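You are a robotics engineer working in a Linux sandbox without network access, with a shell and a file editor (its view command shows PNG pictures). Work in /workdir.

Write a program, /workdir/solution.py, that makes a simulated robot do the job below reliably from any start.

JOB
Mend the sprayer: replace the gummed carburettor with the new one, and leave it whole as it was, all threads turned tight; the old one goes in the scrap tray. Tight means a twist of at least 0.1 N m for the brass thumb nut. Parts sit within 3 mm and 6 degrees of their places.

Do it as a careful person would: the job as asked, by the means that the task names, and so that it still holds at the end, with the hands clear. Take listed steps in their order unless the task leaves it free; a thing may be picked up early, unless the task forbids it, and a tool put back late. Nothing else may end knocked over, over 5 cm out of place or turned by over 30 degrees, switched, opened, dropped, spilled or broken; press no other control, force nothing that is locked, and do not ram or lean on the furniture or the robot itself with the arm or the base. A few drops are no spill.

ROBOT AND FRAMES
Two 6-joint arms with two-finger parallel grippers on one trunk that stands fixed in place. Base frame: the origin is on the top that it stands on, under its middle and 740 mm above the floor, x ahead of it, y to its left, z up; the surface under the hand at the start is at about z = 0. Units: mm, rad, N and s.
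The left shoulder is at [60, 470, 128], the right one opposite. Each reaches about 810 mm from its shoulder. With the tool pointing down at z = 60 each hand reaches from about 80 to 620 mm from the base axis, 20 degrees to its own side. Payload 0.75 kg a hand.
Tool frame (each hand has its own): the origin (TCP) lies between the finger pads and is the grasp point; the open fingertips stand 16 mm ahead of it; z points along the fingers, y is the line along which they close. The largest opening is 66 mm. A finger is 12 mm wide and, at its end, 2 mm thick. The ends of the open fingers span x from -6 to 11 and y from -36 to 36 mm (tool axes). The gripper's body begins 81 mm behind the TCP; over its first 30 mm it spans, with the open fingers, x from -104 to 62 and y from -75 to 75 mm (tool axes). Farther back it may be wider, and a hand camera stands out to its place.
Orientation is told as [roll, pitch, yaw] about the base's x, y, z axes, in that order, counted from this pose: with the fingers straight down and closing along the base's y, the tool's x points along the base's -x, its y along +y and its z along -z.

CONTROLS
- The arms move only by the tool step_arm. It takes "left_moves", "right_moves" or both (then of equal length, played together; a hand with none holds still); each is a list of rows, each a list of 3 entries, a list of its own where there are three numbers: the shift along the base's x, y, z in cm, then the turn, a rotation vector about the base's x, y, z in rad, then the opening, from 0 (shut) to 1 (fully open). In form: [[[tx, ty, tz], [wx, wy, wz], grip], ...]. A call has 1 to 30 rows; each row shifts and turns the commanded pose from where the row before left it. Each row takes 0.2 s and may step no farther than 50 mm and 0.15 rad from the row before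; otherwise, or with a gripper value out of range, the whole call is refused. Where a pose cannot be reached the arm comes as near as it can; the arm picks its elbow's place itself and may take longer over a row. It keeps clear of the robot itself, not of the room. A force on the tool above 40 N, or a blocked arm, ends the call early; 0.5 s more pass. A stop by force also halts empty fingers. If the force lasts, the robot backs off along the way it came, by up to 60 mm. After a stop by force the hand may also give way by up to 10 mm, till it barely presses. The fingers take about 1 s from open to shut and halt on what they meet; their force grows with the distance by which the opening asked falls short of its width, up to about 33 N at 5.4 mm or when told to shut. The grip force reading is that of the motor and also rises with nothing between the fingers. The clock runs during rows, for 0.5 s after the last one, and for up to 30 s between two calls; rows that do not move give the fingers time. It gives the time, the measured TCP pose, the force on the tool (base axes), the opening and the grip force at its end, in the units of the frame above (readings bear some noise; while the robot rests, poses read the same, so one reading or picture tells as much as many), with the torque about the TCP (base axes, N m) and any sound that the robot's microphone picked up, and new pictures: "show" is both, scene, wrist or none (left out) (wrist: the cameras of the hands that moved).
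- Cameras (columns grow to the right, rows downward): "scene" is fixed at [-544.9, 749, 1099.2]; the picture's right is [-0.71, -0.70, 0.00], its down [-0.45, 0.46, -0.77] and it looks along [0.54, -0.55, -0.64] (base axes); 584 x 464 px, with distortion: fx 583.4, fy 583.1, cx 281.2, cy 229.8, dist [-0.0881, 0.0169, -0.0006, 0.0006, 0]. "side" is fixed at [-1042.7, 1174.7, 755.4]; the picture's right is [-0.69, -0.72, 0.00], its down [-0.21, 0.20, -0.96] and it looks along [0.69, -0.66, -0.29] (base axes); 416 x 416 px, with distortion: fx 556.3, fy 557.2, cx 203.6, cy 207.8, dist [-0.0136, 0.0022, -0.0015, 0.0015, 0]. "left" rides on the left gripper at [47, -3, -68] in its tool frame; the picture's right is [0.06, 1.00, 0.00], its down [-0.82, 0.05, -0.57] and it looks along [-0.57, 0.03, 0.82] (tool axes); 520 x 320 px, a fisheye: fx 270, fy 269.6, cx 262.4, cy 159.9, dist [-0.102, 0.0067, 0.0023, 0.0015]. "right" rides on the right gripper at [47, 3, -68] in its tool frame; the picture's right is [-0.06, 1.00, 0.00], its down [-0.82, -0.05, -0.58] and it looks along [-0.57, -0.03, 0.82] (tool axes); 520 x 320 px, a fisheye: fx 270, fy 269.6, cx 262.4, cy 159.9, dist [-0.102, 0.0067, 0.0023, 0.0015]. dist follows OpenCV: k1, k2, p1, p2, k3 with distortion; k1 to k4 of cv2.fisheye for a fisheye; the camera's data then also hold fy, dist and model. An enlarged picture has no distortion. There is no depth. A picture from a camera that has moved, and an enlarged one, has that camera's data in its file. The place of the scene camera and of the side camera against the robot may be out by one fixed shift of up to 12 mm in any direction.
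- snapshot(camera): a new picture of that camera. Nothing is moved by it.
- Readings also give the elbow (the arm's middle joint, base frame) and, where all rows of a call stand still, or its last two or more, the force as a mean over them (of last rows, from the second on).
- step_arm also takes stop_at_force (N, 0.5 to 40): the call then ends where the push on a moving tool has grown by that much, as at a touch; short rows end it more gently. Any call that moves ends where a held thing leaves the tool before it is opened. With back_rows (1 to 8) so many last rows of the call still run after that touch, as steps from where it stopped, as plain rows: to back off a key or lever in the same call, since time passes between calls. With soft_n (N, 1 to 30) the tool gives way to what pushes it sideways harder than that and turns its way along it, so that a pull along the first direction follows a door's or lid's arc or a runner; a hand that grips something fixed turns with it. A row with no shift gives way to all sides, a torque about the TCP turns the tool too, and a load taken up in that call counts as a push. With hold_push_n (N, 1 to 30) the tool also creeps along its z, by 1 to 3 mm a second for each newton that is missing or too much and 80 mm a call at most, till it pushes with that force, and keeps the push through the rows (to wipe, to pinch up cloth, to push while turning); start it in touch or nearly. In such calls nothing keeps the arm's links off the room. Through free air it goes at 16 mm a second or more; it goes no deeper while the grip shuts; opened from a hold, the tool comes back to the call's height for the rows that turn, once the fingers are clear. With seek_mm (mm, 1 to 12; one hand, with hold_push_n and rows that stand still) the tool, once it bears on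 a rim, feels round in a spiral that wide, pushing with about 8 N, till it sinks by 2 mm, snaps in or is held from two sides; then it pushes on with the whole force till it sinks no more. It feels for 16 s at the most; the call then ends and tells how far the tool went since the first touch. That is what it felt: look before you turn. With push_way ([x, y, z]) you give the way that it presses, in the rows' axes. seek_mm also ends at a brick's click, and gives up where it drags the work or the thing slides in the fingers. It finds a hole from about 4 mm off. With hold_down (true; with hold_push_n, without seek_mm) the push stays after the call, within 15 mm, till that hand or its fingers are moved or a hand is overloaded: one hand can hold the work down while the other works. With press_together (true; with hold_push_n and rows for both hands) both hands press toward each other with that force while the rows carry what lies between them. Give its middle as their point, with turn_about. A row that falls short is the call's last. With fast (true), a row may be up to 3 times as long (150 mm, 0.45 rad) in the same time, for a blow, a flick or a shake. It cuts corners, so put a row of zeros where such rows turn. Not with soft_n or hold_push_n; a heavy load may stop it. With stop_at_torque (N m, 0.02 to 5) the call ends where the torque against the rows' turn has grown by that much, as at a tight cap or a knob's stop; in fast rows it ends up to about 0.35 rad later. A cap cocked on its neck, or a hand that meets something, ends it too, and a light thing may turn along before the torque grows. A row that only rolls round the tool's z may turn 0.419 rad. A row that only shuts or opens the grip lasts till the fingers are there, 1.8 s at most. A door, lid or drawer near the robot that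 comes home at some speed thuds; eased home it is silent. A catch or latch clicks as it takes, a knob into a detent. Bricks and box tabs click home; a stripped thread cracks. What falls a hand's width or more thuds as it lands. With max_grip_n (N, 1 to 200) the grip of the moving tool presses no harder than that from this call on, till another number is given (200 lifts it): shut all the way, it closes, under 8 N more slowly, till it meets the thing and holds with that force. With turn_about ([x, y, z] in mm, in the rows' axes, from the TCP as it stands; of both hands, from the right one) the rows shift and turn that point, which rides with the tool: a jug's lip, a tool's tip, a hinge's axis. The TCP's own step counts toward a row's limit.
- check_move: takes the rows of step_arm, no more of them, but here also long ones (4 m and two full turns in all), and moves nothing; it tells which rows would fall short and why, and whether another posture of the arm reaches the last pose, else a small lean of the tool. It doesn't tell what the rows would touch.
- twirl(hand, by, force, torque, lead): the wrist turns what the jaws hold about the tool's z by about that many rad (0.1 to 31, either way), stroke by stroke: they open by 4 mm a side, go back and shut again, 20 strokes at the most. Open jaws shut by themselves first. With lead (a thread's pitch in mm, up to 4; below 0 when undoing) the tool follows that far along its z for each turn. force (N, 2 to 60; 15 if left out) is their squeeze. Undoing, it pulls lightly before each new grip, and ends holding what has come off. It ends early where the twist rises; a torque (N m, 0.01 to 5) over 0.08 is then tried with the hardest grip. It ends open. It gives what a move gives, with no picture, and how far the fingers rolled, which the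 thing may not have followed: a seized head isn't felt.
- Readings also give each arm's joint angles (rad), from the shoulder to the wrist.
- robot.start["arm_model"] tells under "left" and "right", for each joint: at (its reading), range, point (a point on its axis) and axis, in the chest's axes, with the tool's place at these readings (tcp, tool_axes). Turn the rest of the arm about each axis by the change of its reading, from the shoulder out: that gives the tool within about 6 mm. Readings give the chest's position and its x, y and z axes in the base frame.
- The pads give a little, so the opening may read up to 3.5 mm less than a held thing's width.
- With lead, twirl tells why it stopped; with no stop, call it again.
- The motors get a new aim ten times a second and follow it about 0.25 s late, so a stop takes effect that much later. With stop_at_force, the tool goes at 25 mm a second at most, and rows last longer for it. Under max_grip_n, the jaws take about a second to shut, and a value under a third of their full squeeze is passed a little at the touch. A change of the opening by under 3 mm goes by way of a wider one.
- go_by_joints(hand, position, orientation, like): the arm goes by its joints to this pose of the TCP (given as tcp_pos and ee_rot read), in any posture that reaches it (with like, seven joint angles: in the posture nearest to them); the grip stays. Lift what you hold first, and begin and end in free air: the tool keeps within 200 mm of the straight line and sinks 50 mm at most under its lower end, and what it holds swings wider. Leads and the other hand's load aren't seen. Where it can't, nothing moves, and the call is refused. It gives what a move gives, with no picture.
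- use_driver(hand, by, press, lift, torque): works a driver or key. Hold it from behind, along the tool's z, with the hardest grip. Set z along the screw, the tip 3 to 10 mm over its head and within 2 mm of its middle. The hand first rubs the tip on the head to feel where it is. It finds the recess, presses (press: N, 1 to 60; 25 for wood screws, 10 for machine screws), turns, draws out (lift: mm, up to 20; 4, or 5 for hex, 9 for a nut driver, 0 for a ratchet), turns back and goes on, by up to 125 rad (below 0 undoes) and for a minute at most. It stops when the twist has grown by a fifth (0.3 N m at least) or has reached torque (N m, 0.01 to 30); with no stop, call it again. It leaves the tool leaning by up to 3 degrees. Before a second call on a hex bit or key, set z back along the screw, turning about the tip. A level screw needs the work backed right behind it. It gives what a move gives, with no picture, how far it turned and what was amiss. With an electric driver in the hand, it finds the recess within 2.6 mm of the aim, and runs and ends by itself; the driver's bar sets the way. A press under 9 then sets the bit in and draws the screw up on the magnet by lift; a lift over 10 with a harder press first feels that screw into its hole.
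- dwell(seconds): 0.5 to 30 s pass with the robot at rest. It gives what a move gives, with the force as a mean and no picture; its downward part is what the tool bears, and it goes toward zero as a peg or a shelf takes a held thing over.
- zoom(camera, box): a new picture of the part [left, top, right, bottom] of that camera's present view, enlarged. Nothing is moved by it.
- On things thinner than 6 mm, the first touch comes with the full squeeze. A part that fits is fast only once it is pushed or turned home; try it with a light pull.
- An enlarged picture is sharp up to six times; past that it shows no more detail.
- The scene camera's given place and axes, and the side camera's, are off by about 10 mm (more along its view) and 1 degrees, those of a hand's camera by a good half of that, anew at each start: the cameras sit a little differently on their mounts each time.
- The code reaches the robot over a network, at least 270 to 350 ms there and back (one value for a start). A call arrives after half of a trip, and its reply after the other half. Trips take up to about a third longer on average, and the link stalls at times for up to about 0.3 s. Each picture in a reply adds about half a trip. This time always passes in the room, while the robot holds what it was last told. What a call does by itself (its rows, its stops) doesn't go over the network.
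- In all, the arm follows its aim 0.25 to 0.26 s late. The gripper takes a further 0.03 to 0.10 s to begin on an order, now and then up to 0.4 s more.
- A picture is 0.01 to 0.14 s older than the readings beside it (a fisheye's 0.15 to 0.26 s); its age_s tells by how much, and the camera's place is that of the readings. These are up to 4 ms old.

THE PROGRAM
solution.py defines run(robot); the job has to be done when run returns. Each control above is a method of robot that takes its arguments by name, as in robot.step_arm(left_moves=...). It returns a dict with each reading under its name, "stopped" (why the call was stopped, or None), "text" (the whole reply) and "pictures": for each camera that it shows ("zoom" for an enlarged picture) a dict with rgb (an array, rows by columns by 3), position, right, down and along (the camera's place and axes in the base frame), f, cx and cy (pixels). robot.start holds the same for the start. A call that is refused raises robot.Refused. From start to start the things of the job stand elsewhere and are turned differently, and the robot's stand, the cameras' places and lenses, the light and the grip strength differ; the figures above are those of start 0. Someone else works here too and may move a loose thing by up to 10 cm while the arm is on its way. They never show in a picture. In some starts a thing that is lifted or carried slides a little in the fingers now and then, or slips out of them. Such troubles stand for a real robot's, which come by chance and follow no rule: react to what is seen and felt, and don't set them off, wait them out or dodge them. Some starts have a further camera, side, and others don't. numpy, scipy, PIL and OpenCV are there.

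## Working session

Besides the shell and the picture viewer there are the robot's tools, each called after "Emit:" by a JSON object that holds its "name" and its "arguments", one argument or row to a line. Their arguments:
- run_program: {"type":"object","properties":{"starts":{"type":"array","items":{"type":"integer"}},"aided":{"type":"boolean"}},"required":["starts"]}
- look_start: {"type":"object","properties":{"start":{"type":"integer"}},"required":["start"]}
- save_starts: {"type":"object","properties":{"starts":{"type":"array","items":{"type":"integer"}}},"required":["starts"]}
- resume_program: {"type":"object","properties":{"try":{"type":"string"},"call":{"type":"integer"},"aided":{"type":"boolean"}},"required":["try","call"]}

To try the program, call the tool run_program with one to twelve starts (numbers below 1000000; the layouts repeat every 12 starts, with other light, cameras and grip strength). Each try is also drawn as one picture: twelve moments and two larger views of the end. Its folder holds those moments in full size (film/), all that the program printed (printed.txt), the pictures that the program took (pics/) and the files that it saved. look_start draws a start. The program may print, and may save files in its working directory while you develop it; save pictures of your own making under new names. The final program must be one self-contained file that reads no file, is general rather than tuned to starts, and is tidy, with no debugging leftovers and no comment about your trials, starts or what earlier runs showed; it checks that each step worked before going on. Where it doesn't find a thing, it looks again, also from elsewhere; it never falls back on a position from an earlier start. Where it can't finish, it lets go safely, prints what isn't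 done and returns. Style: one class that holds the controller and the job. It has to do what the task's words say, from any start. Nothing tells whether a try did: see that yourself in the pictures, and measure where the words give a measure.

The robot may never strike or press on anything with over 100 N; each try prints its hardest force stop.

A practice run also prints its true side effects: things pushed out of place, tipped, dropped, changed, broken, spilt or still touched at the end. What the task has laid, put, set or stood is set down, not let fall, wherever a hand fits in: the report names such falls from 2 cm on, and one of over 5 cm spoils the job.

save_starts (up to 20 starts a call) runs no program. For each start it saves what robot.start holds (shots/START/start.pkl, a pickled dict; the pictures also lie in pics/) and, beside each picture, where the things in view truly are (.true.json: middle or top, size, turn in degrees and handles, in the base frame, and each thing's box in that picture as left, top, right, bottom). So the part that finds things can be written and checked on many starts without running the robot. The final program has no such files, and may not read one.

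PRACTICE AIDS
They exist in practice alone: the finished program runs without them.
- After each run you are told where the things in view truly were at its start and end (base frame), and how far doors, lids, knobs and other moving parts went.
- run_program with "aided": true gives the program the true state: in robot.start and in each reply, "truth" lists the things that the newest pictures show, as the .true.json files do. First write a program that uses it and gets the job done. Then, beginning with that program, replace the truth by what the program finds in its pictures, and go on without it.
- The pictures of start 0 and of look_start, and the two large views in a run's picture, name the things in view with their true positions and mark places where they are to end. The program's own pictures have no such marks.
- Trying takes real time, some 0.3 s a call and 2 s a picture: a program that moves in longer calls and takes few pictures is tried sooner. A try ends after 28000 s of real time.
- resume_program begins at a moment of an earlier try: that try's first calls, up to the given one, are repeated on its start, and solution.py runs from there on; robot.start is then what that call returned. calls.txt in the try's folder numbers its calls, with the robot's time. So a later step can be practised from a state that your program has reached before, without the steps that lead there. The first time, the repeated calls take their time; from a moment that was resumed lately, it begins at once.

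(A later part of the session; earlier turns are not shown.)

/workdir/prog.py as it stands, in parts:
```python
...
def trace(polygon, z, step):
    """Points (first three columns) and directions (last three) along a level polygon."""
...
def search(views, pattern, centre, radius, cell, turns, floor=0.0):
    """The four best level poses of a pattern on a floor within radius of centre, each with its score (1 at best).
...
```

Emit:
{"name": "run_program", "arguments": {
  "starts": [400,401,402,403,404,405,406,407,408,409,410,411]
}}

```text
start 400: the program ran to its end; ended at 886 s after 402 calls; force stops 0; side effects: none; picture: runs/048_start400/film.png
truly, at the start (base frame, mm): new carburettor middle [208.0, -155.0, 16.0], turned -162.0 degrees; cream filter housing middle [145.0, -40.0, 178.0], turned -90.0 degrees; black filter cover middle [145.0, -40.0, 194.0], turned -90.0 degrees; brass thumb nut middle [145.0, -18.0, 211.0], turned -90.0 degrees; brass thumb nut middle [145.0, -62.0, 211.0], turned -90.0 degrees; gummed carburettor middle [141.0, -40.0, 157.0], turned -90.0 degrees; scrap tray top [39.0, -201.0, 4.0], turned -112.0 degrees
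truly, at the end (base frame, mm): new carburettor middle [140.0, -41.0, 157.0], turned -90.0 degrees; cream filter housing middle [145.0, -41.0, 178.0], turned -89.0 degrees; black filter cover middle [144.0, -41.0, 194.0], turned -90.0 degrees; brass thumb nut middle [145.0, -18.0, 211.0], turned 110.0 degrees; brass thumb nut middle [145.0, -62.0, 211.0], turned -10.0 degrees; gummed carburettor middle [29.0, -200.0, 19.0], turned -80.0 degrees; scrap tray top [39.0, -201.0, 4.0], turned -112.0 degrees; carburettor leaflet middle [402.0, 81.0, 133.0], turned -85.0 degrees
The sprayer is mended.

start 401: the program ran to its end; ended at 883 s after 394 calls; force stops 0; side effects: none; picture: runs/048_start401/film.png
truly, at the start (base frame, mm): new carburettor middle [-3.0, -147.0, 15.0], turned -36.0 degrees; cream filter housing middle [145.0, -40.0, 178.0], turned -90.0 degrees; black filter cover middle [145.0, -40.0, 194.0], turned -90.0 degrees; brass thumb nut middle [145.0, -18.0, 211.0], turned -90.0 degrees; brass thumb nut middle [145.0, -62.0, 211.0], turned -90.0 degrees; gummed carburettor middle [140.0, -40.0, 157.0], turned -90.0 degrees; scrap tray top [142.0, -291.0, 4.0], turned -101.0 degrees; scrap tray middle [142.0, -291.0, 12.0], turned -101.0 degrees
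truly, at the end (base frame, mm): new carburettor middle [140.0, -40.0, 157.0], turned -90.0 degrees; cream filter housing middle [145.0, -40.0, 178.0], turned -90.0 degrees; black filter cover middle [146.0, -40.0, 194.0], turned -90.0 degrees; brass thumb nut middle [145.0, -18.0, 211.0], turned -9.0 degrees; brass thumb nut middle [145.0, -62.0, 211.0], turned -41.0 degrees; gummed carburettor middle [140.0, -280.0, 19.0], turned -97.0 degrees; scrap tray top [142.0, -291.0, 4.0], turned -101.0 degrees; scrap tray middle [142.0, -291.0, 12.0], turned -101.0 degrees
The sprayer is mended.

start 402: the program ran to its end; ended at 966 s after 413 calls; force stops 0; side effects: none; picture: runs/048_start402/film.png
truly, at the start (base frame, mm): new carburettor middle [302.0, -26.0, 15.0], turned -3.0 degrees; cream filter housing middle [155.0, 40.0, 178.0], turned 90.0 degrees; black filter cover middle [155.0, 40.0, 194.0], turned 90.0 degrees; brass thumb nut middle [155.0, 18.0, 211.0], turned 90.0 degrees; brass thumb nut middle [155.0, 62.0, 211.0], turned 90.0 degrees; gummed carburettor middle [159.0, 40.0, 157.0], turned 90.0 degrees; scrap tray top [230.0, 286.0, 4.0], turned 75.0 degrees; scrap tray middle [230.0, 286.0, 12.0], turned 75.0 degrees
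truly, at the end (base frame, mm): new carburettor middle [159.0, 41.0, 157.0], turned 89.0 degrees; cream filter housing middle [154.0, 41.0, 178.0], turned 90.0 degrees; yellow filter foam middle [154.0, 41.0, 186.0], turned 90.0 degrees; black filter cover middle [154.0, 41.0, 194.0], turned 90.0 degrees; brass thumb nut middle [155.0, 18.0, 211.0], turned 13.0 degrees; brass thumb nut middle [155.0, 62.0, 211.0], turned 133.0 degrees; gummed carburettor middle [235.0, 287.0, 19.0], turned 106.0 degrees; scrap tray top [230.0, 286.0, 4.0], turned 74.0 degrees; scrap tray middle [230.0, 286.0, 12.0], turned 74.0 degrees
The sprayer is mended.

start 403: the program ran to its end; ended at 883 s after 391 calls; force stops 0; side effects: none; picture: runs/048_start403/film.png
truly, at the start (base frame, mm): new carburettor middle [160.0, -203.0, 15.0], turned 27.0 degrees; cream filter housing middle [145.0, -40.0, 178.0], turned -90.0 degrees; black filter cover middle [145.0, -40.0, 194.0], turned -90.0 degrees; brass thumb nut middle [145.0, -18.0, 211.0], turned -90.0 degrees; brass thumb nut middle [145.0, -62.0, 211.0], turned -90.0 degrees; gummed carburettor middle [140.0, -40.0, 157.0], turned -90.0 degrees; scrap tray top [28.0, -171.0, 4.0], turned 6.0 degrees
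truly, at the end (base frame, mm): new carburettor middle [140.0, -41.0, 157.0], turned -91.0 degrees; cream filter housing middle [145.0, -41.0, 178.0], turned -88.0 degrees; black filter cover middle [145.0, -41.0, 194.0], turned -88.0 degrees; brass thumb nut middle [145.0, -18.0, 211.0], turned 140.0 degrees; brass thumb nut middle [145.0, -62.0, 211.0], turned 107.0 degrees; gummed carburettor middle [27.0, -171.0, 19.0], turned -143.0 degrees; scrap tray top [28.0, -171.0, 4.0], turned 6.0 degrees
The sprayer is mended.

start 404: the program ran to its end; ended at 965 s after 444 calls; force stops 0; side effects: none; picture: runs/048_start404/film.png
truly, at the start (base frame, mm): new carburettor middle [224.0, -113.0, 15.0], turned -107.0 degrees; cream filter housing middle [145.0, 60.0, 178.0], turned -90.0 degrees; black filter cover middle [145.0, 60.0, 194.0], turned -90.0 degrees; brass thumb nut middle [145.0, 82.0, 211.0], turned -90.0 degrees; brass thumb nut middle [145.0, 38.0, 211.0], turned -90.0 degrees; gummed carburettor middle [141.0, 60.0, 157.0], turned -90.0 degrees; scrap tray top [16.0, -196.0, 4.0], turned 179.0 degrees; carburettor leaflet middle [410.0, -68.0, 133.0], turned -81.0 degrees; scrap tray middle [16.0, -196.0, 12.0], turned 179.0 degrees
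truly, at the end (base frame, mm): new carburettor middle [141.0, 61.0, 157.0], turned -89.0 degrees; cream filter housing middle [145.0, 61.0, 178.0], turned -89.0 degrees; yellow filter foam middle [145.0, 61.0, 186.0], turned -88.0 degrees; black filter cover middle [145.0, 59.0, 194.0], turned -88.0 degrees; brass thumb nut middle [145.0, 82.0, 211.0], turned 62.0 degrees; brass thumb nut middle [145.0, 38.0, 211.0], turned -24.0 degrees; gummed carburettor middle [12.0, -199.0, 19.0], turned -150.0 degrees; scrap tray top [16.0, -196.0, 4.0], turned 179.0 degrees; carburettor leaflet middle [410.0, -68.0, 133.0], turned -81.0 degrees
The sprayer is mended.

start 405: the program ran to its end; ended at 944 s after 417 calls; force stops 0; side effects: none; picture: runs/048_start405/film.png
truly, at the start (base frame, mm): new carburettor middle [277.0, 192.0, 15.0], turned -44.0 degrees; cream filter housing middle [155.0, 40.0, 178.0], turned 90.0 degrees; black filter cover middle [155.0, 40.0, 194.0], turned 90.0 degrees; brass thumb nut middle [155.0, 18.0, 211.0], turned 90.0 degrees; brass thumb nut middle [155.0, 62.0, 211.0], turned 90.0 degrees; gummed carburettor middle [159.0, 40.0, 157.0], turned 90.0 degrees; scrap tray top [235.0, 390.0, 4.0], turned 90.0 degrees; scrap tray middle [235.0, 390.0, 12.0], turned 90.0 degrees
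truly, at the end (base frame, mm): new carburettor middle [159.0, 41.0, 157.0], turned 91.0 degrees; cream filter housing middle [154.0, 41.0, 178.0], turned 90.0 degrees; yellow filter foam middle [154.0, 41.0, 186.0], turned 90.0 degrees; black filter cover middle [154.0, 39.0, 194.0], turned 90.0 degrees; brass thumb nut middle [155.0, 18.0, 211.0], turned 163.0 degrees; brass thumb nut middle [155.0, 62.0, 211.0], turned 177.0 degrees; gummed carburettor middle [239.0, 383.0, 19.0], turned 121.0 degrees; scrap tray top [235.0, 390.0, 4.0], turned 90.0 degrees; scrap tray middle [235.0, 390.0, 12.0], turned 90.0 degrees
Trying to tighten the second nut: stopped in row 1 (left hand): the held thing left the tool; the commanded pose is now the measured one
The sprayer is mended.

start 406: the program ran to its end; ended at 959 s after 415 calls; force stops 0; side effects: none; picture: runs/048_start406/film.png
truly, at the start (base frame, mm): new carburettor middle [38.0, 120.0, 15.0], turned -140.0 degrees; cream filter housing middle [145.0, 60.0, 178.0], turned -90.0 degrees; black filter cover middle [145.0, 60.0, 194.0], turned -90.0 degrees; brass thumb nut middle [145.0, 82.0, 211.0], turned -90.0 degrees; brass thumb nut middle [145.0, 38.0, 211.0], turned -90.0 degrees; gummed carburettor middle [141.0, 60.0, 157.0], turned -90.0 degrees; scrap tray top [44.0, -165.0, 4.0], turned 147.0 degrees; carburettor leaflet middle [351.0, 72.0, 133.0], turned -89.0 degrees
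truly, at the end (base frame, mm): new carburettor middle [140.0, 61.0, 157.0], turned -91.0 degrees; cream filter housing middle [145.0, 61.0, 178.0], turned -88.0 degrees; yellow filter foam middle [146.0, 62.0, 186.0], turned -88.0 degrees; black filter cover middle [145.0, 61.0, 194.0], turned -88.0 degrees; brass thumb nut middle [145.0, 82.0, 211.0], turned 42.0 degrees; brass thumb nut middle [145.0, 38.0, 211.0], turned 32.0 degrees; gummed carburettor middle [44.0, -166.0, 19.0], turned 121.0 degrees; scrap tray top [44.0, -165.0, 4.0], turned 147.0 degrees; carburettor leaflet middle [351.0, 72.0, 133.0], turned -89.0 degrees
The sprayer is mended.

start 407: the program ran to its end; ended at 898 s after 389 calls; force stops 0; side effects: none; picture: runs/048_start407/film.png
truly, at the start (base frame, mm): new carburettor middle [222.0, -206.0, 15.0], turned -18.0 degrees; cream filter housing middle [145.0, -40.0, 178.0], turned -90.0 degrees; black filter cover middle [145.0, -40.0, 194.0], turned -90.0 degrees; brass thumb nut middle [145.0, -18.0, 211.0], turned -90.0 degrees; brass thumb nut middle [145.0, -62.0, 211.0], turned -90.0 degrees; gummed carburettor middle [141.0, -40.0, 157.0], turned -90.0 degrees; scrap tray top [19.0, -224.0, 4.0], turned -179.0 degrees; scrap tray middle [19.0, -224.0, 12.0], turned -179.0 degrees
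truly, at the end (base frame, mm): new carburettor middle [140.0, -40.0, 157.0], turned -90.0 degrees; cream filter housing middle [145.0, -41.0, 178.0], turned -90.0 degrees; black filter cover middle [144.0, -41.0, 194.0], turned -90.0 degrees; brass thumb nut middle [145.0, -18.0, 211.0], turned -109.0 degrees; brass thumb nut middle [145.0, -62.0, 211.0], turned -5.0 degrees; gummed carburettor middle [17.0, -229.0, 19.0], turned -30.0 degrees; scrap tray top [19.0, -224.0, 4.0], turned -179.0 degrees; carburettor leaflet middle [439.0, 86.0, 133.0], turned -109.0 degrees
The sprayer is mended.

start 408: the program ran to its end; ended at 1139 s after 556 calls; force stops 0; side effects: none; picture: runs/048_start408/film.png
truly, at the start (base frame, mm): new carburettor middle [179.0, -92.0, 15.0], turned -15.0 degrees; cream filter housing middle [145.0, 60.0, 178.0], turned -90.0 degrees; black filter cover middle [145.0, 60.0, 194.0], turned -90.0 degrees; brass thumb nut middle [145.0, 82.0, 211.0], turned -90.0 degrees; brass thumb nut middle [145.0, 38.0, 211.0], turned -90.0 degrees; gummed carburettor middle [141.0, 60.0, 157.0], turned -90.0 degrees; scrap tray top [37.0, -207.0, 4.0], turned 124.0 degrees; carburettor leaflet middle [435.0, 63.0, 133.0], turned -80.0 degrees; scrap tray middle [37.0, -207.0, 12.0], turned 124.0 degrees
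truly, at the end (base frame, mm): new carburettor middle [141.0, 61.0, 157.0], turned -91.0 degrees; cream filter housing middle [145.0, 61.0, 178.0], turned -91.0 degrees; yellow filter foam middle [144.0, 60.0, 186.0], turned -90.0 degrees; black filter cover middle [145.0, 61.0, 194.0], turned -90.0 degrees; brass thumb nut middle [145.0, 82.0, 211.0], turned 155.0 degrees; brass thumb nut middle [145.0, 38.0, 211.0], turned -22.0 degrees; gummed carburettor middle [25.0, -203.0, 19.0], turned -89.0 degrees; scrap tray top [37.0, -207.0, 4.0], turned 124.0 degrees; carburettor leaflet middle [435.0, 63.0, 133.0], turned -80.0 degrees
Trying to take off the first nut: stopped in row 21 (left hand): the held thing left the tool; the commanded pose is now the measured one
Trying to take off the first nut: the fingers close to 0 mm instead of 18
Trying to take off the first nut: stopped in row 10 (left hand): the held thing left the tool; the commanded pose is now the measured one
The sprayer is mended.

start 409: the program ran to its end; ended at 998 s after 454 calls; force stops 0; side effects: none; picture: runs/048_start409/film.png
truly, at the start (base frame, mm): new carburettor middle [126.0, -248.0, 15.0], turned -90.0 degrees; cream filter housing middle [145.0, 60.0, 178.0], turned -90.0 degrees; black filter cover middle [145.0, 60.0, 194.0], turned -90.0 degrees; brass thumb nut middle [145.0, 82.0, 211.0], turned -90.0 degrees; brass thumb nut middle [145.0, 38.0, 211.0], turned -90.0 degrees; gummed carburettor middle [141.0, 60.0, 157.0], turned -90.0 degrees; scrap tray top [181.0, -116.0, 4.0], turned 171.0 degrees; carburettor leaflet middle [408.0, -5.0, 133.0], turned -80.0 degrees; scrap tray middle [181.0, -116.0, 12.0], turned 171.0 degrees
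truly, at the end (base frame, mm): new carburettor middle [141.0, 61.0, 157.0], turned -90.0 degrees; cream filter housing middle [144.0, 61.0, 178.0], turned -90.0 degrees; yellow filter foam middle [144.0, 61.0, 186.0], turned -90.0 degrees; black filter cover middle [144.0, 61.0, 194.0], turned -90.0 degrees; brass thumb nut middle [145.0, 82.0, 211.0], turned 57.0 degrees; brass thumb nut middle [145.0, 38.0, 211.0], turned -179.0 degrees; gummed carburettor middle [181.0, -115.0, 19.0], turned -129.0 degrees; scrap tray top [181.0, -116.0, 4.0], turned 171.0 degrees
Trying to tighten the second nut: the fingers close to 0 mm instead of 18
The sprayer is mended.

start 410: the program ran to its end; ended at 972 s after 423 calls; force stops 0; side effects: none; picture: runs/048_start410/film.png
truly, at the start (base frame, mm): new carburettor middle [205.0, -102.0, 15.0], turned -6.0 degrees; cream filter housing middle [145.0, 60.0, 178.0], turned -90.0 degrees; black filter cover middle [145.0, 60.0, 194.0], turned -90.0 degrees; brass thumb nut middle [145.0, 82.0, 211.0], turned -90.0 degrees; brass thumb nut middle [145.0, 38.0, 211.0], turned -90.0 degrees; gummed carburettor middle [141.0, 60.0, 157.0], turned -90.0 degrees; scrap tray top [13.0, -211.0, 4.0], turned 110.0 degrees; carburettor leaflet middle [445.0, 32.0, 133.0], turned -106.0 degrees
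truly, at the end (base frame, mm): new carburettor middle [140.0, 61.0, 157.0], turned -91.0 degrees; cream filter housing middle [145.0, 61.0, 178.0], turned -89.0 degrees; yellow filter foam middle [145.0, 61.0, 186.0], turned -89.0 degrees; black filter cover middle [145.0, 59.0, 194.0], turned -88.0 degrees; brass thumb nut middle [145.0, 82.0, 211.0], turned 80.0 degrees; brass thumb nut middle [145.0, 38.0, 211.0], turned 7.0 degrees; gummed carburettor middle [3.0, -202.0, 19.0], turned -101.0 degrees; scrap tray top [13.0, -211.0, 4.0], turned 110.0 degrees
The sprayer is mended.

start 411: the program ran to its end; ended at 977 s after 441 calls; force stops 0; side effects: none; picture: runs/048_start411/film.png
truly, at the start (base frame, mm): new carburettor middle [257.0, 176.0, 15.0], turned -119.0 degrees; cream filter housing middle [155.0, 40.0, 178.0], turned 90.0 degrees; black filter cover middle [155.0, 40.0, 194.0], turned 90.0 degrees; brass thumb nut middle [155.0, 18.0, 211.0], turned 90.0 degrees; brass thumb nut middle [155.0, 62.0, 211.0], turned 90.0 degrees; gummed carburettor middle [159.0, 40.0, 157.0], turned 90.0 degrees; scrap tray top [235.0, 390.0, 4.0], turned 90.0 degrees; scrap tray middle [235.0, 390.0, 12.0], turned 90.0 degrees
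truly, at the end (base frame, mm): new carburettor middle [159.0, 41.0, 157.0], turned 89.0 degrees; cream filter housing middle [155.0, 41.0, 178.0], turned 89.0 degrees; yellow filter foam middle [155.0, 41.0, 186.0], turned 90.0 degrees; black filter cover middle [154.0, 41.0, 194.0], turned 90.0 degrees; brass thumb nut middle [155.0, 18.0, 211.0], turned -132.0 degrees; brass thumb nut middle [155.0, 62.0, 211.0], turned -170.0 degrees; gummed carburettor middle [232.0, 379.0, 19.0], turned 119.0 degrees; scrap tray top [235.0, 390.0, 4.0], turned 90.0 degrees; scrap tray middle [235.0, 390.0, 12.0], turned 90.0 degrees
Trying to tighten the second nut: the nut has shifted in the fingers
The sprayer is mended.
```

```bash
cd /workdir; awk '/== tighten the second/,0' runs/048_start409/trace.txt | cut -c1-190 | head -70
```

```text
== tighten the second nut calls 361 t=797 real 1041
362 t=802 l follow n=16 [207.4 256.5 129.4] [-0.8  0.4 89.8] F [ 1.2 -0.8  4.7] Mz 0.03 o 40.5 g 0.0 
    search 1 brass 0.78 [209.5 258.7   0.    0. ] 0.0s next 0.25
    fit 58 measure 1.00 doubt 0.1 [ 0.  -0.  -0.1] [-0.  -0.  -1.6]
364 t=806 l pick_up.go n=5 [208.5 260.2  47. ] [-0.2  0.1 89.8] F [-0.2 -1.2  4.4] Mz 0.06 o 40.5 g 0.1 
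    fit 59 measure 0.95 doubt 0.2 [-0.7 -0.3  0.2] [ 0.  -0.  -0.2]
366 t=808 l close_in.go n=1 [208.8 259.9  43.2] [ 0.2  0.1 89.7] F [-0.2 -0.3  5.7] Mz -0.06 o 40.5 g 0.1 
367 t=809 l aim n=5 [209.  259.7  36.2] [ 0.3  0.1 90.2] F [ 2.2 -1.2  3.9] Mz -0.02 o 40.5 g 0.0 
368 t=811 l aim n=5 [207.5 260.3  35.4] [-0.  -0.2 90.4] F [ 1.6 -1.5  4.7] Mz 0.08 o 40.5 g 0.0 
369 t=813 l close_in n=4 [207.4 260.6  22.8] [-0.  -0.2 90.4] F [ 1.3 -1.   3.7] Mz 0.08 o 40.5 g 0.1 
370 t=814 l close_in n=1 [208.2 259.9  19.9] [-0.2 -0.2 90.3] F [ 1.6 -1.6  4.6] Mz 0.08 o 40.5 g 0.0 
371 t=815 l grasp n=1 [207.6 260.3  18.6] [-0.3 -0.1 90.3] F [ 1.8 -1.   4.3] Mz 0.05 o 18.1 g 30.2 
372 t=817 l lift.rise n=3 [204.2 265.4  35.9] [ 0.4 -1.1 90.4] F [ 0.5  0.7 -7.7] Mz 0.01 o 18.1 g 30.1 
373 t=818 l lift.rise n=3 [205.9 263.1  99.5] [ 0.3 -1.  90.4] F [ 0.7  0.2 -5.6] Mz -0.02 o 18.1 g 30.3 
    fit 60 check_hold 0.95 doubt 0.1 [-0.   0.   0.5] [0.4 0.  0. ]
      held [ 1.2  0.  18.1] [-0.3  0.3 90.3]
375 t=824 l follow n=18 [149.2  37.  274.2] [-0.4  0.2 81.4] F [ 1.2 -5.9  5.5] Mz -0.04 o 18.1 g 29.7 
    fit 61 check_hold 0.92 doubt 0.6 [ 0.   0.8 -0.8] [-1.4 -0.   0. ]
      held [ 0.4 -0.  18.9] [ 1.1  0.3 90.3]
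    fit 62 inspect 0.77 doubt 0.7 [-0.2 -0.4  0.2] [-0.  -0.1 -0.1]
378 t=826 l line_up.go n=2 [146.9  40.1 243.2] [ 0.2 -0.8 81.4] F [  3.2 -16.3   4.9] Mz 0.0 o 18.1 g 29.4 
379 t=828 l aim n=5 [145.   41.9 239.9] [-0.1 -0.1 82.1] F [  3.4 -16.4   5.4] Mz 0.02 o 18.1 g 30.5 
380 t=830 l aim n=5 [144.2  41.  241.5] [ 0.2  0.3 81.6] F [  2.4 -14.2   5.7] Mz 0.02 o 18.1 g 29.9 
381 t=832 l aim n=5 [145.3  41.7 240.6] [-0.1  0.1 81.6] F [  2.7 -13.7   5.4] Mz 0.0 o 18.1 g 30.0 
382 t=833 l aim n=5 [145.6  41.1 241.5] [-0.1  0.3 81.6] F [  1.5 -12.1   5.4] Mz 0.0 o 18.1 g 29.9 
383 t=835 l lower n=2 [145.4  41.2 235.2] [-0.1  0.2 81.6] F [  2.7 -13.1   6.3] Mz -0.02 o 18.1 g 29.9 
384 t=838 l lower n=16 [146.5  41.5 227. ] [-0.6  1.4 81.7] F [-1.4  6.7 -7.9] Mz 0.01 o 18.1 g 30.2 row 13 (left hand): the force on the tool changed by as much as 
385 t=842 l start_thread n=14 [145.8  41.  226.8] [  0.2   1.9 121.5] F [ 0.6 -2.6 -3.4] Mz -0.03 o 18.1 g 29.8 
386 t=843 l comes_off n=3 [145.8  41.  226.9] [ -0.2   0.9 121.4] F [ -1.5   4.9 -21.2] Mz 0.03 o 18.1 g 29.9 
387 t=844 l comes_off n=1 [145.7  41.5 227.4] [ -0.3   0.3 121.2] F [ -1.7   7.3 -25.5] Mz 0.03 o 18.1 g 30.3 
388 t=846 l comes_off n=4 [145.7  41.7 227.3] [ -0.    1.2 121.1] F [  2.6 -14.6   9.3] Mz -0.01 o 18.1 g 30.7 
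389 t=850 l wind_back n=15 [146.3  42.7 223.7] [ 0.   0.1 83.8] F [  3.9 -13.9   5.8] Mz -0.01 o 30.4 g 0.1 
390 t=851 l grasp n=1 [146.6  42.3 222.6] [-0.1  0.3 84.2] F [  3.3 -15.    5.4] Mz -0.06 o 18.5 g 30.0 
391 t=859 l run_down n=28 [145.9  41.3 222.6] [  0.    1.2 123.8] F [  2.2 -13.5   0. ] Mz 0.01 o 18.2 g 30.1 
392 t=863 l wind_back n=15 [146.7  42.8 224.5] [-0.   0.2 83.1] F [  2.1 -12.9   4.8] Mz 0.05 o 30.3 g 0.1 
393 t=866 l aim n=6 [147.   42.9 231.6] [-0.2  0.4 82.8] F [ 2.4 -6.9  4.8] Mz 0.02 o 30.3 g 0.0 
394 t=867 l aim n=5 [146.6  42.5 230.4] [-0.2  0.4 81.6] F [ 0.9 -3.8  3.7] Mz 0.06 o 30.3 g 0.1 
395 t=869 l aim n=5 [145.3  42.3 226.8] [ 0.1 -0.4 81.6] F [ 0.5 -5.   5.2] Mz -0.01 o 30.3 g 0.1 
396 t=871 l grasp n=1 [146.7  42.4 226.6] [ 0.  -0.4 81.9] F [ 1.  -1.8  2. ] Mz -0.02 o 18.7 g 29.8 
397 t=875 l run_down n=14 [145.7  41.5 225.8] [ -0.2   0.7 121.4] F [ 2.1 -8.2  7.2] Mz 0.04 o 18.0 g 29.9 
398 t=879 l wind_back n=15 [143.6  40.4 221.6] [ 0.3 -0.8 82.7] F [  2.5 -12.3   5.4] Mz 0.0 o 30.0 g 0.0 
399 t=880 l grasp n=1 [146.6  40.9 221.1] [ 0.3 -0.8 83.2] F [  2.6 -12.4   4.4] Mz -0.02 o 18.3 g 30.0 
400 t=886 l run_down n=14 [145.8  41.  220.9] [ -0.4   0.3 123.3] F [ 1.3 -3.4  0.4] Mz 0.05 o 18.3 g 30.0 
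401 t=891 l wind_back n=15 [143.5  41.1 222.9] [ 0.1 -0.8 83. ] F [ 0.4 -7.3  2.7] Mz -0.02 o 30.1 g 0.1 
402 t=892 l grasp n=1 [146.7  41.4 222.8] [ 0.3 -0.7 83.8] F [ 1.9 -7.8  2.6] Mz -0.02 o 19.1 g 30.0 
403 t=896 l run_down n=14 [145.8  41.2 222.1] [ -0.4   0.4 123.1] F [ 2.2 -7.7  2.6] Mz 0.02 o 19.1 g 30.4 
404 t=900 l wind_back n=15 [144.4  40.6 222.1] [ 0.3 -0.8 82.8] F [  1.9 -10.5   4.4] Mz 0.02 o 29.8 g 0.0 
405 t=902 l aim n=6 [145.7  42.7 224.2] [ 0.1 -0.5 82.7] F [  2.6 -16.1   5.6] Mz 0.01 o 29.8 g 0.1 
406 t=904 l aim n=6 [146.9  41.  227.7] [ 0.2  0.3 81.6] F [  3.1 -15.    5.4] Mz 0.02 o 29.8 g 0.1 
407 t=906 l aim n=5 [147.7  41.6 229.3] [-0.2  0.2 81.6] F [  2.8 -12.9   5.9] Mz 0.02 o 29.8 g 0.0 
408 t=908 l aim n=5 [147.1  42.7 226.8] [ 0.2 -0.1 81.6] F [  3.1 -14.9   6.2] Mz -0.04 o 29.8 g 0.0 
409 t=910 l aim n=5 [146.1  42.6 227.2] [ 0.2 -0.  81.8] F [  3.3 -14.4   5.4] Mz -0.03 o 29.8 g 0.2 
410 t=912 l grasp n=1 [146.6  42.6 226.8] [ 0.  -0.  81.8] F [  3.7 -15.6   5.3] Mz -0.02 o 18.8 g 29.8 
411 t=921 l run_down n=28 [144.8  42.9 226.4] [ -0.1   1.2 121.4] F [ 1.6 -7.3  0. ] Mz 0.03 o 18.3 g 30.0 
412 t=925 l wind_back n=15 [144.1  42.1 228.4] [ 0.   0.4 83.2] F [  3.8 -12.1   3.9] Mz -0.02 o 30.3 g 0.1 
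413 t=926 l grasp n=1 [146.8  43.3 227.7] [ 0.   0.3 83.8] F [  3.1 -12.3   2.6] Mz -0.05 o 18.5 g 29.8 
414 t=934 l run_down n=28 [144.9  42.2 227.7] [  0.2   1.6 123.6] F [ 1.9 -7.7 -0.2] Mz 0.06 o 18.5 g 30.3 
415 t=938 l wind_back n=15 [128.8  32.3 232.2] [-0.1  2.9 77.9] F [ -2.6 -13.6  -8.3] Mz -0.54 o 31.5 g 2.4 
416 t=940 l grasp n=1 [134.4  39.9 231.5] [ 0.3  1.3 82.3] F [ -1.6 -10.5   5.4] Mz -0.08 o 0.0 g 21.4 
RECOVER [('gummed carburettor', 'tray'), ('new carburettor', 'engine'), ('filter housing', 'engine'), ('filter foam', 'housing'), ('filter cover', 'engine'), ('thumb nut', 'engine'), ('thumb
417 t=942 l recover n=1 [116.5  38.1 231.8] [ 1.   1.2 80.3] F [-5.6 -0.7  0.7] Mz 0.02 o 35.3 g 0.0 
418 t=943 l recover.rise n=2 [145.1  47.5 279.2] [-0.1  0.9 83.5] F [-1.7 13.6 -8.4] Mz -0.01 o 36.2 g 0.1 
419 t=944 r recover n=1 [ 298.9 -408.4  335.2] [1.5 1.7 0.5] F [-1.   0.4 -0.6] Mz -0.04 o 66.1 g 0.1 
420 t=945 l follow n=1 [146.8  40.8 267.3] [-0.   0.4 81.8] F [ 0.9 -1.8  5.5] Mz 0.04 o 40.1 g 0.1 
    fit 63 inspect 0.83 doubt 0.7 [ 0.4 -0.1 -0.1] [-0.1 -0.1 -0.1]
422 t=947 l close_in.go n=1 [146.3  39.3 242.6] [ 0.1 -0.8 81.7] F [  2.7 -11.9   5.5] Mz 0.0 o 40.1 g 0.0 
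423 t=949 l aim n=5 [145.6  40.6 239.4] [ 0.1 -0.8 81.7] F [  3.3 -16.7   5.5] Mz 0.02 o 40.1 g 0.1 
424 t=951 l aim n=6 [145.3  41.1 242.1] [-0.   0.  81.7] F [  3.4 -15.3   6.9] Mz 0.01 o 40.1 g 0.0 
425 t=952 l aim n=5 [145.2  42.5 240.6] [-0.   0.  81.7] F [  2.9 -16.3   5.9] Mz 0.05 o 40.1 g 0.1 
426 t=954 l aim n=5 [145.3  42.2 245.6] [-0.1  0.3 81.7] F [  2.2 -13.1   5.6] Mz 0.0 o 40.1 g 0.0 
```

```bash
cd /workdir; awk '/== take off the first/,/== take off the second/' runs/048_start408/trace.txt | cut -c1-170 | grep -v "aim\|wind_back\|unscrew" | sed -n 14,130p
```

```text
 47 t=109 l comes_off n=1 [149.4  87.  227.8] [ 0.4 -1.5 85.5] F [ -2.2   9.6 -23.9] Mz -0.01 o 18.2 g 32.8 
 48 t=110 l comes_off n=4 [149.3  87.1 227.6] [ 0.  -0.3 85.7] F [ 3.4 -8.3  9.9] Mz -0.03 o 18.2 g 32.8 
 50 t=116 l grasp n=1 [148.3  86.8 226.1] [ -0.   -0.3 124.4] F [ 0.9 -3.6  4.1] Mz -0.03 o 18.4 g 32.8 
 52 t=121 l comes_off n=3 [148.8  88.3 233.3] [ 0.3 -0.5 85.2] F [-1.8  7.6 -4.5] Mz 0.03 o 18.2 g 33.0 
 53 t=122 l comes_off n=1 [148.5  88.  238.1] [ 0.3 -0.4 85.3] F [-2.6  9.  -5.8] Mz 0.0 o 18.2 g 32.8 
 54 t=123 l lift n=1 [148.6  88.3 243.7] [ 0.2 -0.3 85.3] F [-2.4  9.6 -6.6] Mz 0.05 o 18.0 g 32.1 
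 55 t=124 l lift.rise n=1 [148.6  88.8 264.3] [ 0.3 -0.2 85.5] F [-2.3 10.2 -6.1] Mz -0.04 o 17.6 g 32.7 
    fit 11 check_hold 0.45 doubt 5.4 [-5.4  0.  -2. ] [0. 0. 0.]
      held [ 5.4  0.  20. ] [-0.  0. -0.]
 57 t=132 l follow n=46 [ 98.3 136.  277.8] [  0.8   2.1 -46.5] F [-2.1  6.2 -3. ] Mz -0.02 o 0.0 g 24.9 row 21 (left hand): the held thing left the tool; the commanded  
RECOVER [('gummed carburettor', 'engine'), ('new carburettor', 'loose'), ('filter housing', 'engine'), ('filter foam', 'housing'), ('filter cover', 'engine'), ('thumb nut
 58 t=133 l recover n=1 [ 99.3 135.7 277.3] [  0.9   2.2 -46.7] F [-1.2  8.5 -6.5] Mz 0.07 o 36.2 g 0.1 
 59 t=134 r recover n=1 [ 300.5 -400.8  328.4] [-0.  -0.8  3.8] F [-0.9 -0.4  0.6] Mz -0.03 o 66.1 g 0.1 
 60 t=136 l follow n=5 [148.8  63.9 267.9] [ -0.5   0.2 -77.2] F [-3.1 11.6 -8.1] Mz -0.04 o 66.0 g 0.0 
    fit 12 inspect 0.74 doubt 0.1 [-0.1  0.  -0.1] [-0.  -0.   0.1]
    fit 13 sits 0.14 doubt 0.5 [ 0.2 -0.   5.3] [0. 0. 0.]
    search 1 brass 0.44 [115.9  81.4 204.    0. ] 0.0s next 0.34
 64 t=143 l confirms n=3 [150.   63.4 269.6] [  0.1  -0.1 -20.3] F [-2.   8.2 -4.4] Mz 0.02 o 66.0 g 0.1 
    search 1 brass 0.41 [145.9  66.4 204.    0. ] 0.0s next 0.29
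    fit 14 measure 0.71 doubt 0.1 [ 0.2  0.2 -0.1] [-0.   0.1  0.3]
 66 t=147 l confirms n=3 [148.   63.1 269.6] [ -0.6   0.2 -77.3] F [-2.1  9.4 -5.5] Mz 0.0 o 66.0 g 0.1 
 67 t=152 l follow n=22 [150.1  75.6 317.3] [ 0.9 37.8 89.4] F [ 3.8 -7.7  5.8] Mz -0.07 o 39.8 g 0.1 
    search 1 brass 0.44 [120.4  87.7 204.    0. ] 0.0s next 0.40
    fit 15 measure 0.71 doubt 0.0 [0.  0.2 0.1] [ 0.   0.1 -0. ]
 69 t=158 l pick_up.go n=4 [144.   79.5 253.9] [-0.4 39.9 87.9] F [ 4.  -9.1  3.9] Mz -0.09 o 39.8 g 0.2 
    fit 16 measure 0.65 doubt 1.6 [-0.8 -8.3  0.5] [-0.2  0.1  1.2]
 71 t=160 l close_in.go n=1 [149.4  79.3 254. ] [-0.5 40.9 88. ] F [-0.6 -0.9  4.9] Mz -0.08 o 39.8 g 0.1 
 76 t=170 l close_in n=5 [151.3  76.5 227.5] [-0.2 40.4 88.5] F [ 0.7 -0.5  4.6] Mz -0.13 o 39.8 g 0.1 
 77 t=171 l close_in n=3 [150.5  77.2 220.2] [-0.3 40.3 88.3] F [-0.5 -1.3  5.3] Mz -0.13 o 39.8 g 0.1 
 78 t=173 l grasp n=1 [150.8  77.3 219. ] [-0.1 40.4 88.7] F [ 0.5 -1.4  3.4] Mz -0.11 o 0.0 g 26.5 
RECOVER [('gummed carburettor', 'engine'), ('new carburettor', 'loose'), ('filter housing', 'engine'), ('filter foam', 'housing'), ('filter cover', 'engine'), ('thumb nut
 79 t=174 l recover n=1 [151.   77.7 218.4] [-0.3 40.2 88.6] F [-0.6  2.2  0.7] Mz 0.04 o 35.9 g 0.1 
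 80 t=176 l recover.rise n=3 [153.2  75.7 268.8] [ 0.5 39.  89.7] F [ 1.4 -1.4 -4.5] Mz 0.08 o 35.9 g 0.1 
 81 t=177 r recover n=1 [ 300.6 -400.4  328.5] [-0.  -0.8  3.9] F [0.1 0.  0.4] Mz 0.01 o 66.1 g 0.1 
 82 t=182 l follow n=24 [151.7  58.9 324.4] [ -1.2   4.  -91.2] F [  3.5 -12.4   5.4] Mz -0.07 o 39.8 g 0.1 
    search 1 brass 0.47 [114.2  71.8 204.    0. ] 0.0s next 0.45
 84 t=190 l follow n=4 [147.1  64.7 273.9] [  0.5  -0.1 -78.1] F [  4.7 -15.1   6. ] Mz -0.04 o 66.0 g 0.0 
    fit 17 inspect 0.73 doubt 0.6 [0.3 0.2 0.3] [-0. -0.  0.]
    fit 18 sits 0.12 doubt 0.6 [0.2 0.  5.8] [-0.  0. -0.]
    search 1 brass 0.50 [115.3  81.6 204.    0. ] 0.0s next 0.38
 88 t=195 l confirms n=3 [147.5  65.3 273.4] [  0.4  -1.7 -21.1] F [  2.5 -11.1   3.9] Mz 0.0 o 66.0 g 0.0 
    search 1 brass 0.37 [145.3  66.6 204.    0. ] 0.0s next 0.29
 90 t=200 l confirms n=3 [146.5  66.3 272.9] [  0.8  -0.4 -78. ] F [ 1.1 -7.8  1.5] Mz 0.02 o 66.0 g 0.1 
 91 t=205 l follow n=20 [151.8  69.2 321.4] [ -0.4  -2.6 134.3] F [ -4.6  12.7 -10.6] Mz 0.02 o 66.0 g 0.1 
 93 t=207 l look_around n=3 [150.9  67.8 320.9] [  -2.4   -1.8 -167. ] F [-1.5  8.2 -5.8] Mz 0.06 o 66.0 g 0.1 
 95 t=209 l look_around n=3 [151.8  64.6 314.7] [  -2.8    0.9 -107.2] F [  4.5 -16.7  10. ] Mz -0.07 o 66.0 g 0.0 
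 97 t=211 l look_around n=3 [153.2  64.8 315.2] [ -0.4   2.  -47.7] F [  4.2 -17.2  11. ] Mz -0.05 o 66.0 g 0.0 
 99 t=213 l look_around n=3 [153.2  65.9 315.9] [ 1.8  0.7 11.8] F [  3.2 -10.1   5.5] Mz -0.01 o 66.0 g 0.1 
101 t=215 l look_around n=3 [152.2  68.2 318.7] [ 1.4 -1.7 71.3] F [-3.  10.5 -9.2] Mz 0.04 o 66.0 g 0.1 
    search 6 brass 0.22 [ 169.2 -113.2    0.     0. ] 0.1s next 0.21
103 t=216 l follow n=1 [148.2  61.6 311.4] [ 0.3 -0.6 71.5] F [  4.1 -17.7  10.6] Mz -0.06 o 66.0 g 0.1 
105 t=218 l look_around n=3 [147.4  60.5 311.3] [-0.3  0.1 12.2] F [  3.6 -13.3   6.4] Mz 0.06 o 66.0 g 0.0 
107 t=220 l look_around n=3 [147.1  60.2 311.2] [ -1.1  -0.1 -47.2] F [  3.1 -10.3   4.8] Mz 0.03 o 66.0 g 0.0 
109 t=222 l look_around n=3 [146.9  62.4 312.3] [  -1.5   -1.2 -106.8] F [-2.1  3.9 -7.7] Mz 0.07 o 66.0 g 0.1 
111 t=224 l look_around n=3 [146.6  64.5 317.1] [   0.    -1.7 -166.5] F [-1.9  9.8 -6.5] Mz -0.05 o 66.0 g 0.1 
113 t=226 l look_around n=3 [148.   65.2 317.7] [  0.5  -0.7 134.3] F [-2.1  8.3 -5.7] Mz -0.01 o 66.0 g 0.0 
    search 6 brass 0.27 [  46.7 -115.7    0.     0. ] 0.6s next 0.26
115 t=234 l follow n=30 [298.6 410.2 324.9] [ 0.8  1.6 -1. ] F [-6.4  1.3 -7.1] Mz 0.01 o 66.0 g 0.1 
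116 t=238 r follow n=15 [132.5 -41.  309.6] [ -0.1  -1.4 -68.2] F [ -1.6 -14.5  -9.1] Mz 0.0 o 66.1 g 0.0 
118 t=240 r look_around n=3 [131.6 -40.  311.2] [-1.4 -0.5 -9.2] F [-1.  -8.5 -4.1] Mz -0.01 o 66.1 g 0.1 
120 t=242 r look_around n=3 [130.8 -39.8 311.7] [-1.   1.  50.3] F [-0.8 -6.7 -4.6] Mz 0.03 o 66.1 g 0.0 
122 t=244 r look_around n=3 [130.6 -39.9 311.8] [  0.4   1.4 110. ] F [ -2.3 -14.1 -10.3] Mz 0.01 o 66.1 g 0.0 
124 t=246 r look_around n=3 [130.7 -39.6 312.2] [  1.4   0.3 169.5] F [-0.8 -7.  -4. ] Mz 0.02 o 66.1 g 0.1 
126 t=248 r look_around n=3 [130.7 -39.4 312.2] [   1.1   -1.1 -130.7] F [0.6 4.7 4.9] Mz 0.01 o 66.1 g 0.0 
    search 6 brass 0.41 [174.2 381.8   0.    0. ] 0.4s next 0.27
128 t=256 r follow n=30 [ 298.3 -412.4  325.4] [-0.6  1.5  0.8] F [-4.6 -0.8 -7.2] Mz 0.02 o 66.1 g 0.1 
129 t=259 l follow n=9 [181.  378.6 120.7] [  0.1  22.4 -29.5] F [1.4 0.2 4. ] Mz -0.03 o 39.8 g 0.0 
    search 1 brass 0.30 [161.7 376.8   0.    0. ] 0.0s next 0.24
    fit 19 measure 0.93 doubt 0.0 [-0.  -0.  -0.1] [ 0. -0.  0.]
131 t=262 l follow n=2 [169.4 369.1 117.7] [ -0.5  23.1 -44.4] F [0.4 0.4 4.4] Mz 0.07 o 39.8 g 0.1 
    search 1 brass 0.30 [163.  376.4   0.    0. ] 0.1s next 0.25
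    fit 20 measure 0.91 doubt 0.0 [ 0.  -0.  -0.1] [ 0. -0.  0.]
133 t=266 l pick_up.go n=4 [169.  369.   52.4] [ -0.1  22.9 -44.8] F [ 2.  -0.6  4. ] Mz 0.04 o 39.8 g 0.2 
    fit 21 measure 0.96 doubt 0.1 [-1.2 -1.3  0. ] [0.  0.  0.1]
135 t=268 l close_in.go n=1 [170.5 369.5  45.8] [  0.2  23.  -44.8] F [ 0.4 -1.5  4.6] Mz 0.09 o 39.8 g 0.1 
139 t=275 l close_in n=5 [171.7 369.5  22.8] [ -0.4  22.7 -44.9] F [2.7 0.2 3.7] Mz -0.11 o 39.8 g 0.1 
140 t=276 l close_in n=2 [171.4 369.2  18.3] [ -0.4  22.7 -44.8] F [ 1.8 -0.4  4.5] Mz -0.07 o 39.8 g 0.1 
141 t=278 l grasp n=1 [171.2 369.3  18.1] [ -0.4  22.8 -44.8] F [ 0.7 -1.3  3.1] Mz -0.01 o 18.9 g 32.5 
142 t=279 l lift.rise n=3 [167.6 372.8  38.1] [ -0.3  23.8 -44.5] F [ 0.5  1.2 -7.2] Mz 0.01 o 18.9 g 32.9 
143 t=280 l lift.rise n=3 [169.4 372.2  98.5] [  0.1  24.  -43.7] F [-0.3  0.2 -5.9] Mz 0.05 o 18.9 g 33.2 
    fit 22 check_hold 1.00 doubt 0.1 [-0.3 -0.  -0.5] [ 0.  -0.2 -0.1]
      held [ 1.6  0.  20.8] [  0.3  22.6 179.8]
145 t=287 l follow n=14 [ 99.8 277.7 110.5] [  -0.4   22.9 -100.8] F [ 1.3 -8.8  0.3] Mz -0.07 o 0.0 g 26.2 row 10 (left hand): the held thing left the tool; the commande
RECOVER [('gummed carburettor', 'engine'), ('new carburettor', 'loose'), ('filter housing', 'engine'), ('filter foam', 'housing'), ('filter cover', 'engine'), ('thumb nut
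146 t=288 l recover n=1 [ 99.5 278.7 110.3] [  -0.4   22.8 -100.5] F [ 0.1 -4.4 -1. ] Mz -0.02 o 35.9 g 0.0 
147 t=290 l recover.rise n=2 [ 99.7 281.4 137. ] [  -0.5   23.6 -100.2] F [-0.1 -0.8 -5.4] Mz -0.06 o 35.9 g 0.1 
148 t=291 r recover n=1 [ 299.1 -412.7  326.9] [-0.6  1.4  0.7] F [-1.1 -0.3 -1.1] Mz 0.03 o 66.1 g 0.0 
149 t=295 l follow n=17 [127.2 164.9 314.2] [ -0.3  -2.  134. ] F [-3.1  8.1 -7.7] Mz 0.06 o 35.9 g 0.0 
151 t=297 l look_around n=3 [128.1 163.  314.9] [  -1.4   -1.4 -166.7] F [ 0.1 -0.3  0.2] Mz 0.01 o 35.9 g 0.1 
153 t=299 l look_around n=3 [129.8 160.9 313.4] [  -1.4    0.1 -107. ] F [  2.8 -10.6   7.4] Mz -0.02 o 35.9 g 0.0 
155 t=301 l look_around n=3 [129.3 162.  313.1] [  0.2   1.1 -47.4] F [ 0.5  0.  -1.7] Mz -0.04 o 35.9 g 0.1 
157 t=302 l look_around n=3 [129.  163.3 314.6] [ 1.3 -0.1 12.1] F [-0.7  6.4 -4.9] Mz -0.01 o 35.9 g 0.0 
159 t=304 l look_around n=3 [127.8 163.8 314.9] [ 1.1 -1.5 71.4] F [-1.7  6.1 -6.7] Mz 0.04 o 35.9 g 0.1 
    search 6 brass 0.72 [136.5 314.6   0.    0. ] 0.5s next 0.22
161 t=309 l follow n=14 [137.1 315.1 123.6] [  3.7   7.1 -29.2] F [ 3.2 -6.5  2. ] Mz 0.07 o 40.0 g 0.1 
    search 1 brass 0.77 [136.5 312.1   0.    0. ] 0.1s next 0.24
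    fit 23 measure 1.00 doubt 0.1 [-0.   0.  -0.3] [0.  0.  0.2]
163 t=313 l pick_up.go n=5 [136.8 309.5  51. ] [ -0.1  -0.3 -30.1] F [ 0.2 -0.2  4.7] Mz 0.05 o 40.0 g 0.0 
    fit 24 measure 0.98 doubt 0.4 [1.7 0.6 0.6] [-0.1 -0.   0. ]
165 t=315 l close_in.go n=1 [136.4 311.5  42.2] [ -0.   -0.2 -30.3] F [-0.4 -0.7  4.7] Mz 0.06 o 40.0 g 0.0 
168 t=320 l close_in n=4 [137.8 311.8  23.7] [ -0.    0.  -29.7] F [ 0.8 -0.9  5. ] Mz -0.02 o 40.0 g 0.1 
169 t=321 l close_in n=2 [137.5 312.2  20. ] [  0.   -0.  -30.1] F [-0.3 -0.6  5.4] Mz -0.06 o 40.0 g 0.0 
170 t=323 l grasp n=1 [137.4 312.4  19.1] [ -0.    0.1 -30. ] F [-0.9 -1.   6.8] Mz -0.09 o 18.4 g 33.1 
171 t=324 l lift.rise n=3 [135.8 316.6  38.7] [  0.8   1.  -29.7] F [ 0.3 -1.  -7.7] Mz 0.07 o 18.4 g 32.5 
172 t=325 l lift.rise n=3 [137.5 315.5  96.6] [  3.8   4.3 -28.7] F [ 1.  -0.4 -5.6] Mz 0.07 o 18.4 g 32.7 
    fit 25 check_hold 1.00 doubt 0.3 [ 1.  -0.5  0.1] [ 0.1  0.2 -0. ]
      held [-0.5  0.  19. ] [ -0.1   0.1 -30. ]
174 t=334 l follow n=24 [ 47.1 200.  121. ] [ -1.5  -1.4 150.4] F [-0.7  6.8 -2.4] Mz 0.04 o 18.4 g 32.8 
    fit 26 check_hold 1.00 doubt 1.3 [ 1.1 -0.7 -1.3] [ 0.9  1.6 -0. ]
      held [-1.8 -0.1 20.2] [ -1.    1.7 -30. ]
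176 t=336 l set_down.go n=4 [ 43.3 193.9  67.1] [  0.3  -1.7 149.8] F [ 0.5 -1.4  4.2] Mz -0.08 o 18.4 g 32.6 
178 t=340 l lower n=8 [ 44.6 197.5  27.6] [  0.2  -2.2 149.7] F [ 0.4 -1.5  4.3] Mz -0.09 o 18.4 g 33.0 
179 t=343 l lower n=17 [ 44.5 198.1  20.5] [  0.3  -2.2 149.6] F [-0.2 -4.8  2. ] Mz -0.05 o 18.4 g 32.9 row 9 (left hand): the force on the tool changed by as much as w
180 t=344 l release n=1 [ 44.5 198.5  20.5] [  0.3  -2.4 149.5] F [-0.1 -4.7 -0.9] Mz -0.04 o 40.5 g 0.1 
181 t=346 l set_down.rise n=4 [ 46.2 201.4 112.3] [ -1.   -2.7 150.5] F [-0.8 -1.5 -5.9] Mz 0.01 o 40.5 g 0.0 
== take off the second nut calls 181 t=346 real 549
```

```bash
cd /workdir; cat > /tmp/wb.py <<'EOF'
import glob,re,numpy as np
ev=[];n=0;runs=0
for f in sorted(glob.glob('/workdir/runs/0*/trace.txt')):
    if int(f.split('/')[3][:3])<29:continue
    L=[l for l in open(f) if re.match(r'\s*\d+ t=',l)]
    runs+=1
    P=lambda l:np.array(re.search(r'\[([^\]]*)\]',l).group(1).split(),float)
    for i,l in enumerate(L):
        if ' wind_back n=1' in l and int(re.search(r'n=(\d+)',l).group(1))>3 and i+1<len(L):
            n+=1
            d=np.linalg.norm((P(l)-P(L[i-1]))[:2]);mz=float(re.search(r'Mz (\S+)',l).group(1));g=float(re.search(r' g (\S+)',l).group(1))
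            ev.append((d,mz,g,f.split('/')[3],l.split()[0],L[i-1].split()[3]))
d=np.array([e[0] for e in ev]);print(runs,n,np.percentile(d,[50,90,99,99.9]))
for e in sorted(ev,reverse=True)[:25]:print('%.1f'%e[0],e[1:])
EOF
python /tmp/wb.py
```

```text
127 1810 [1.3        2.64764046 4.09823799 6.70673637]
18.9 (-0.54, 2.4, '048_start409', '415', 'run_down')
7.0 (-0.09, 0.2, '042_start335', '333', 'run_down')
6.6 (-0.06, 0.0, '029_start301', '381', 'run_down')
6.0 (0.0, 0.0, '043_start371', '281', 'comes_off')
5.3 (-0.05, 0.0, '042_start333', '327', 'run_down')
5.1 (-0.07, 0.1, '042_start333', '324', 'run_down')
5.1 (-0.02, 0.1, '029_start309', '293', 'comes_off')
4.6 (-0.01, 0.1, '043_start364', '269', 'comes_off')
4.5 (-0.04, 0.0, '042_start333', '321', 'run_down')
4.5 (-0.02, 0.1, '048_start406', '301', 'comes_off')
4.4 (-0.02, 0.0, '032_start321', '427', 'run_down')
4.4 (0.01, 0.0, '033_start336', '100', 'unscrew')
4.4 (0.01, 0.0, '048_start404', '331', 'run_down')
4.4 (-0.07, 0.0, '043_start363', '292', 'run_down')
4.4 (-0.02, 0.1, '043_start371', '317', 'run_down')
4.3 (0.0, 0.1, '041_start334', '318', 'comes_off')
4.2 (0.0, 0.0, '029_start310', '293', 'comes_off')
4.1 (-0.01, 0.1, '048_start410', '381', 'run_down')
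4.1 (0.04, 0.0, '043_start361', '368', 'run_down')
4.0 (-0.01, 0.2, '032_start332', '428', 'run_down')
4.0 (-0.07, 0.1, '048_start407', '359', 'run_down')
3.9 (0.02, 0.1, '029_start310', '296', 'run_down')
3.9 (-0.07, 0.0, '029_start308', '372', 'run_down')
3.9 (0.06, 0.1, '032_start332', '520', 'aim')
3.8 (-0.03, 0.1, '042_start335', '322', 'run_down')
```

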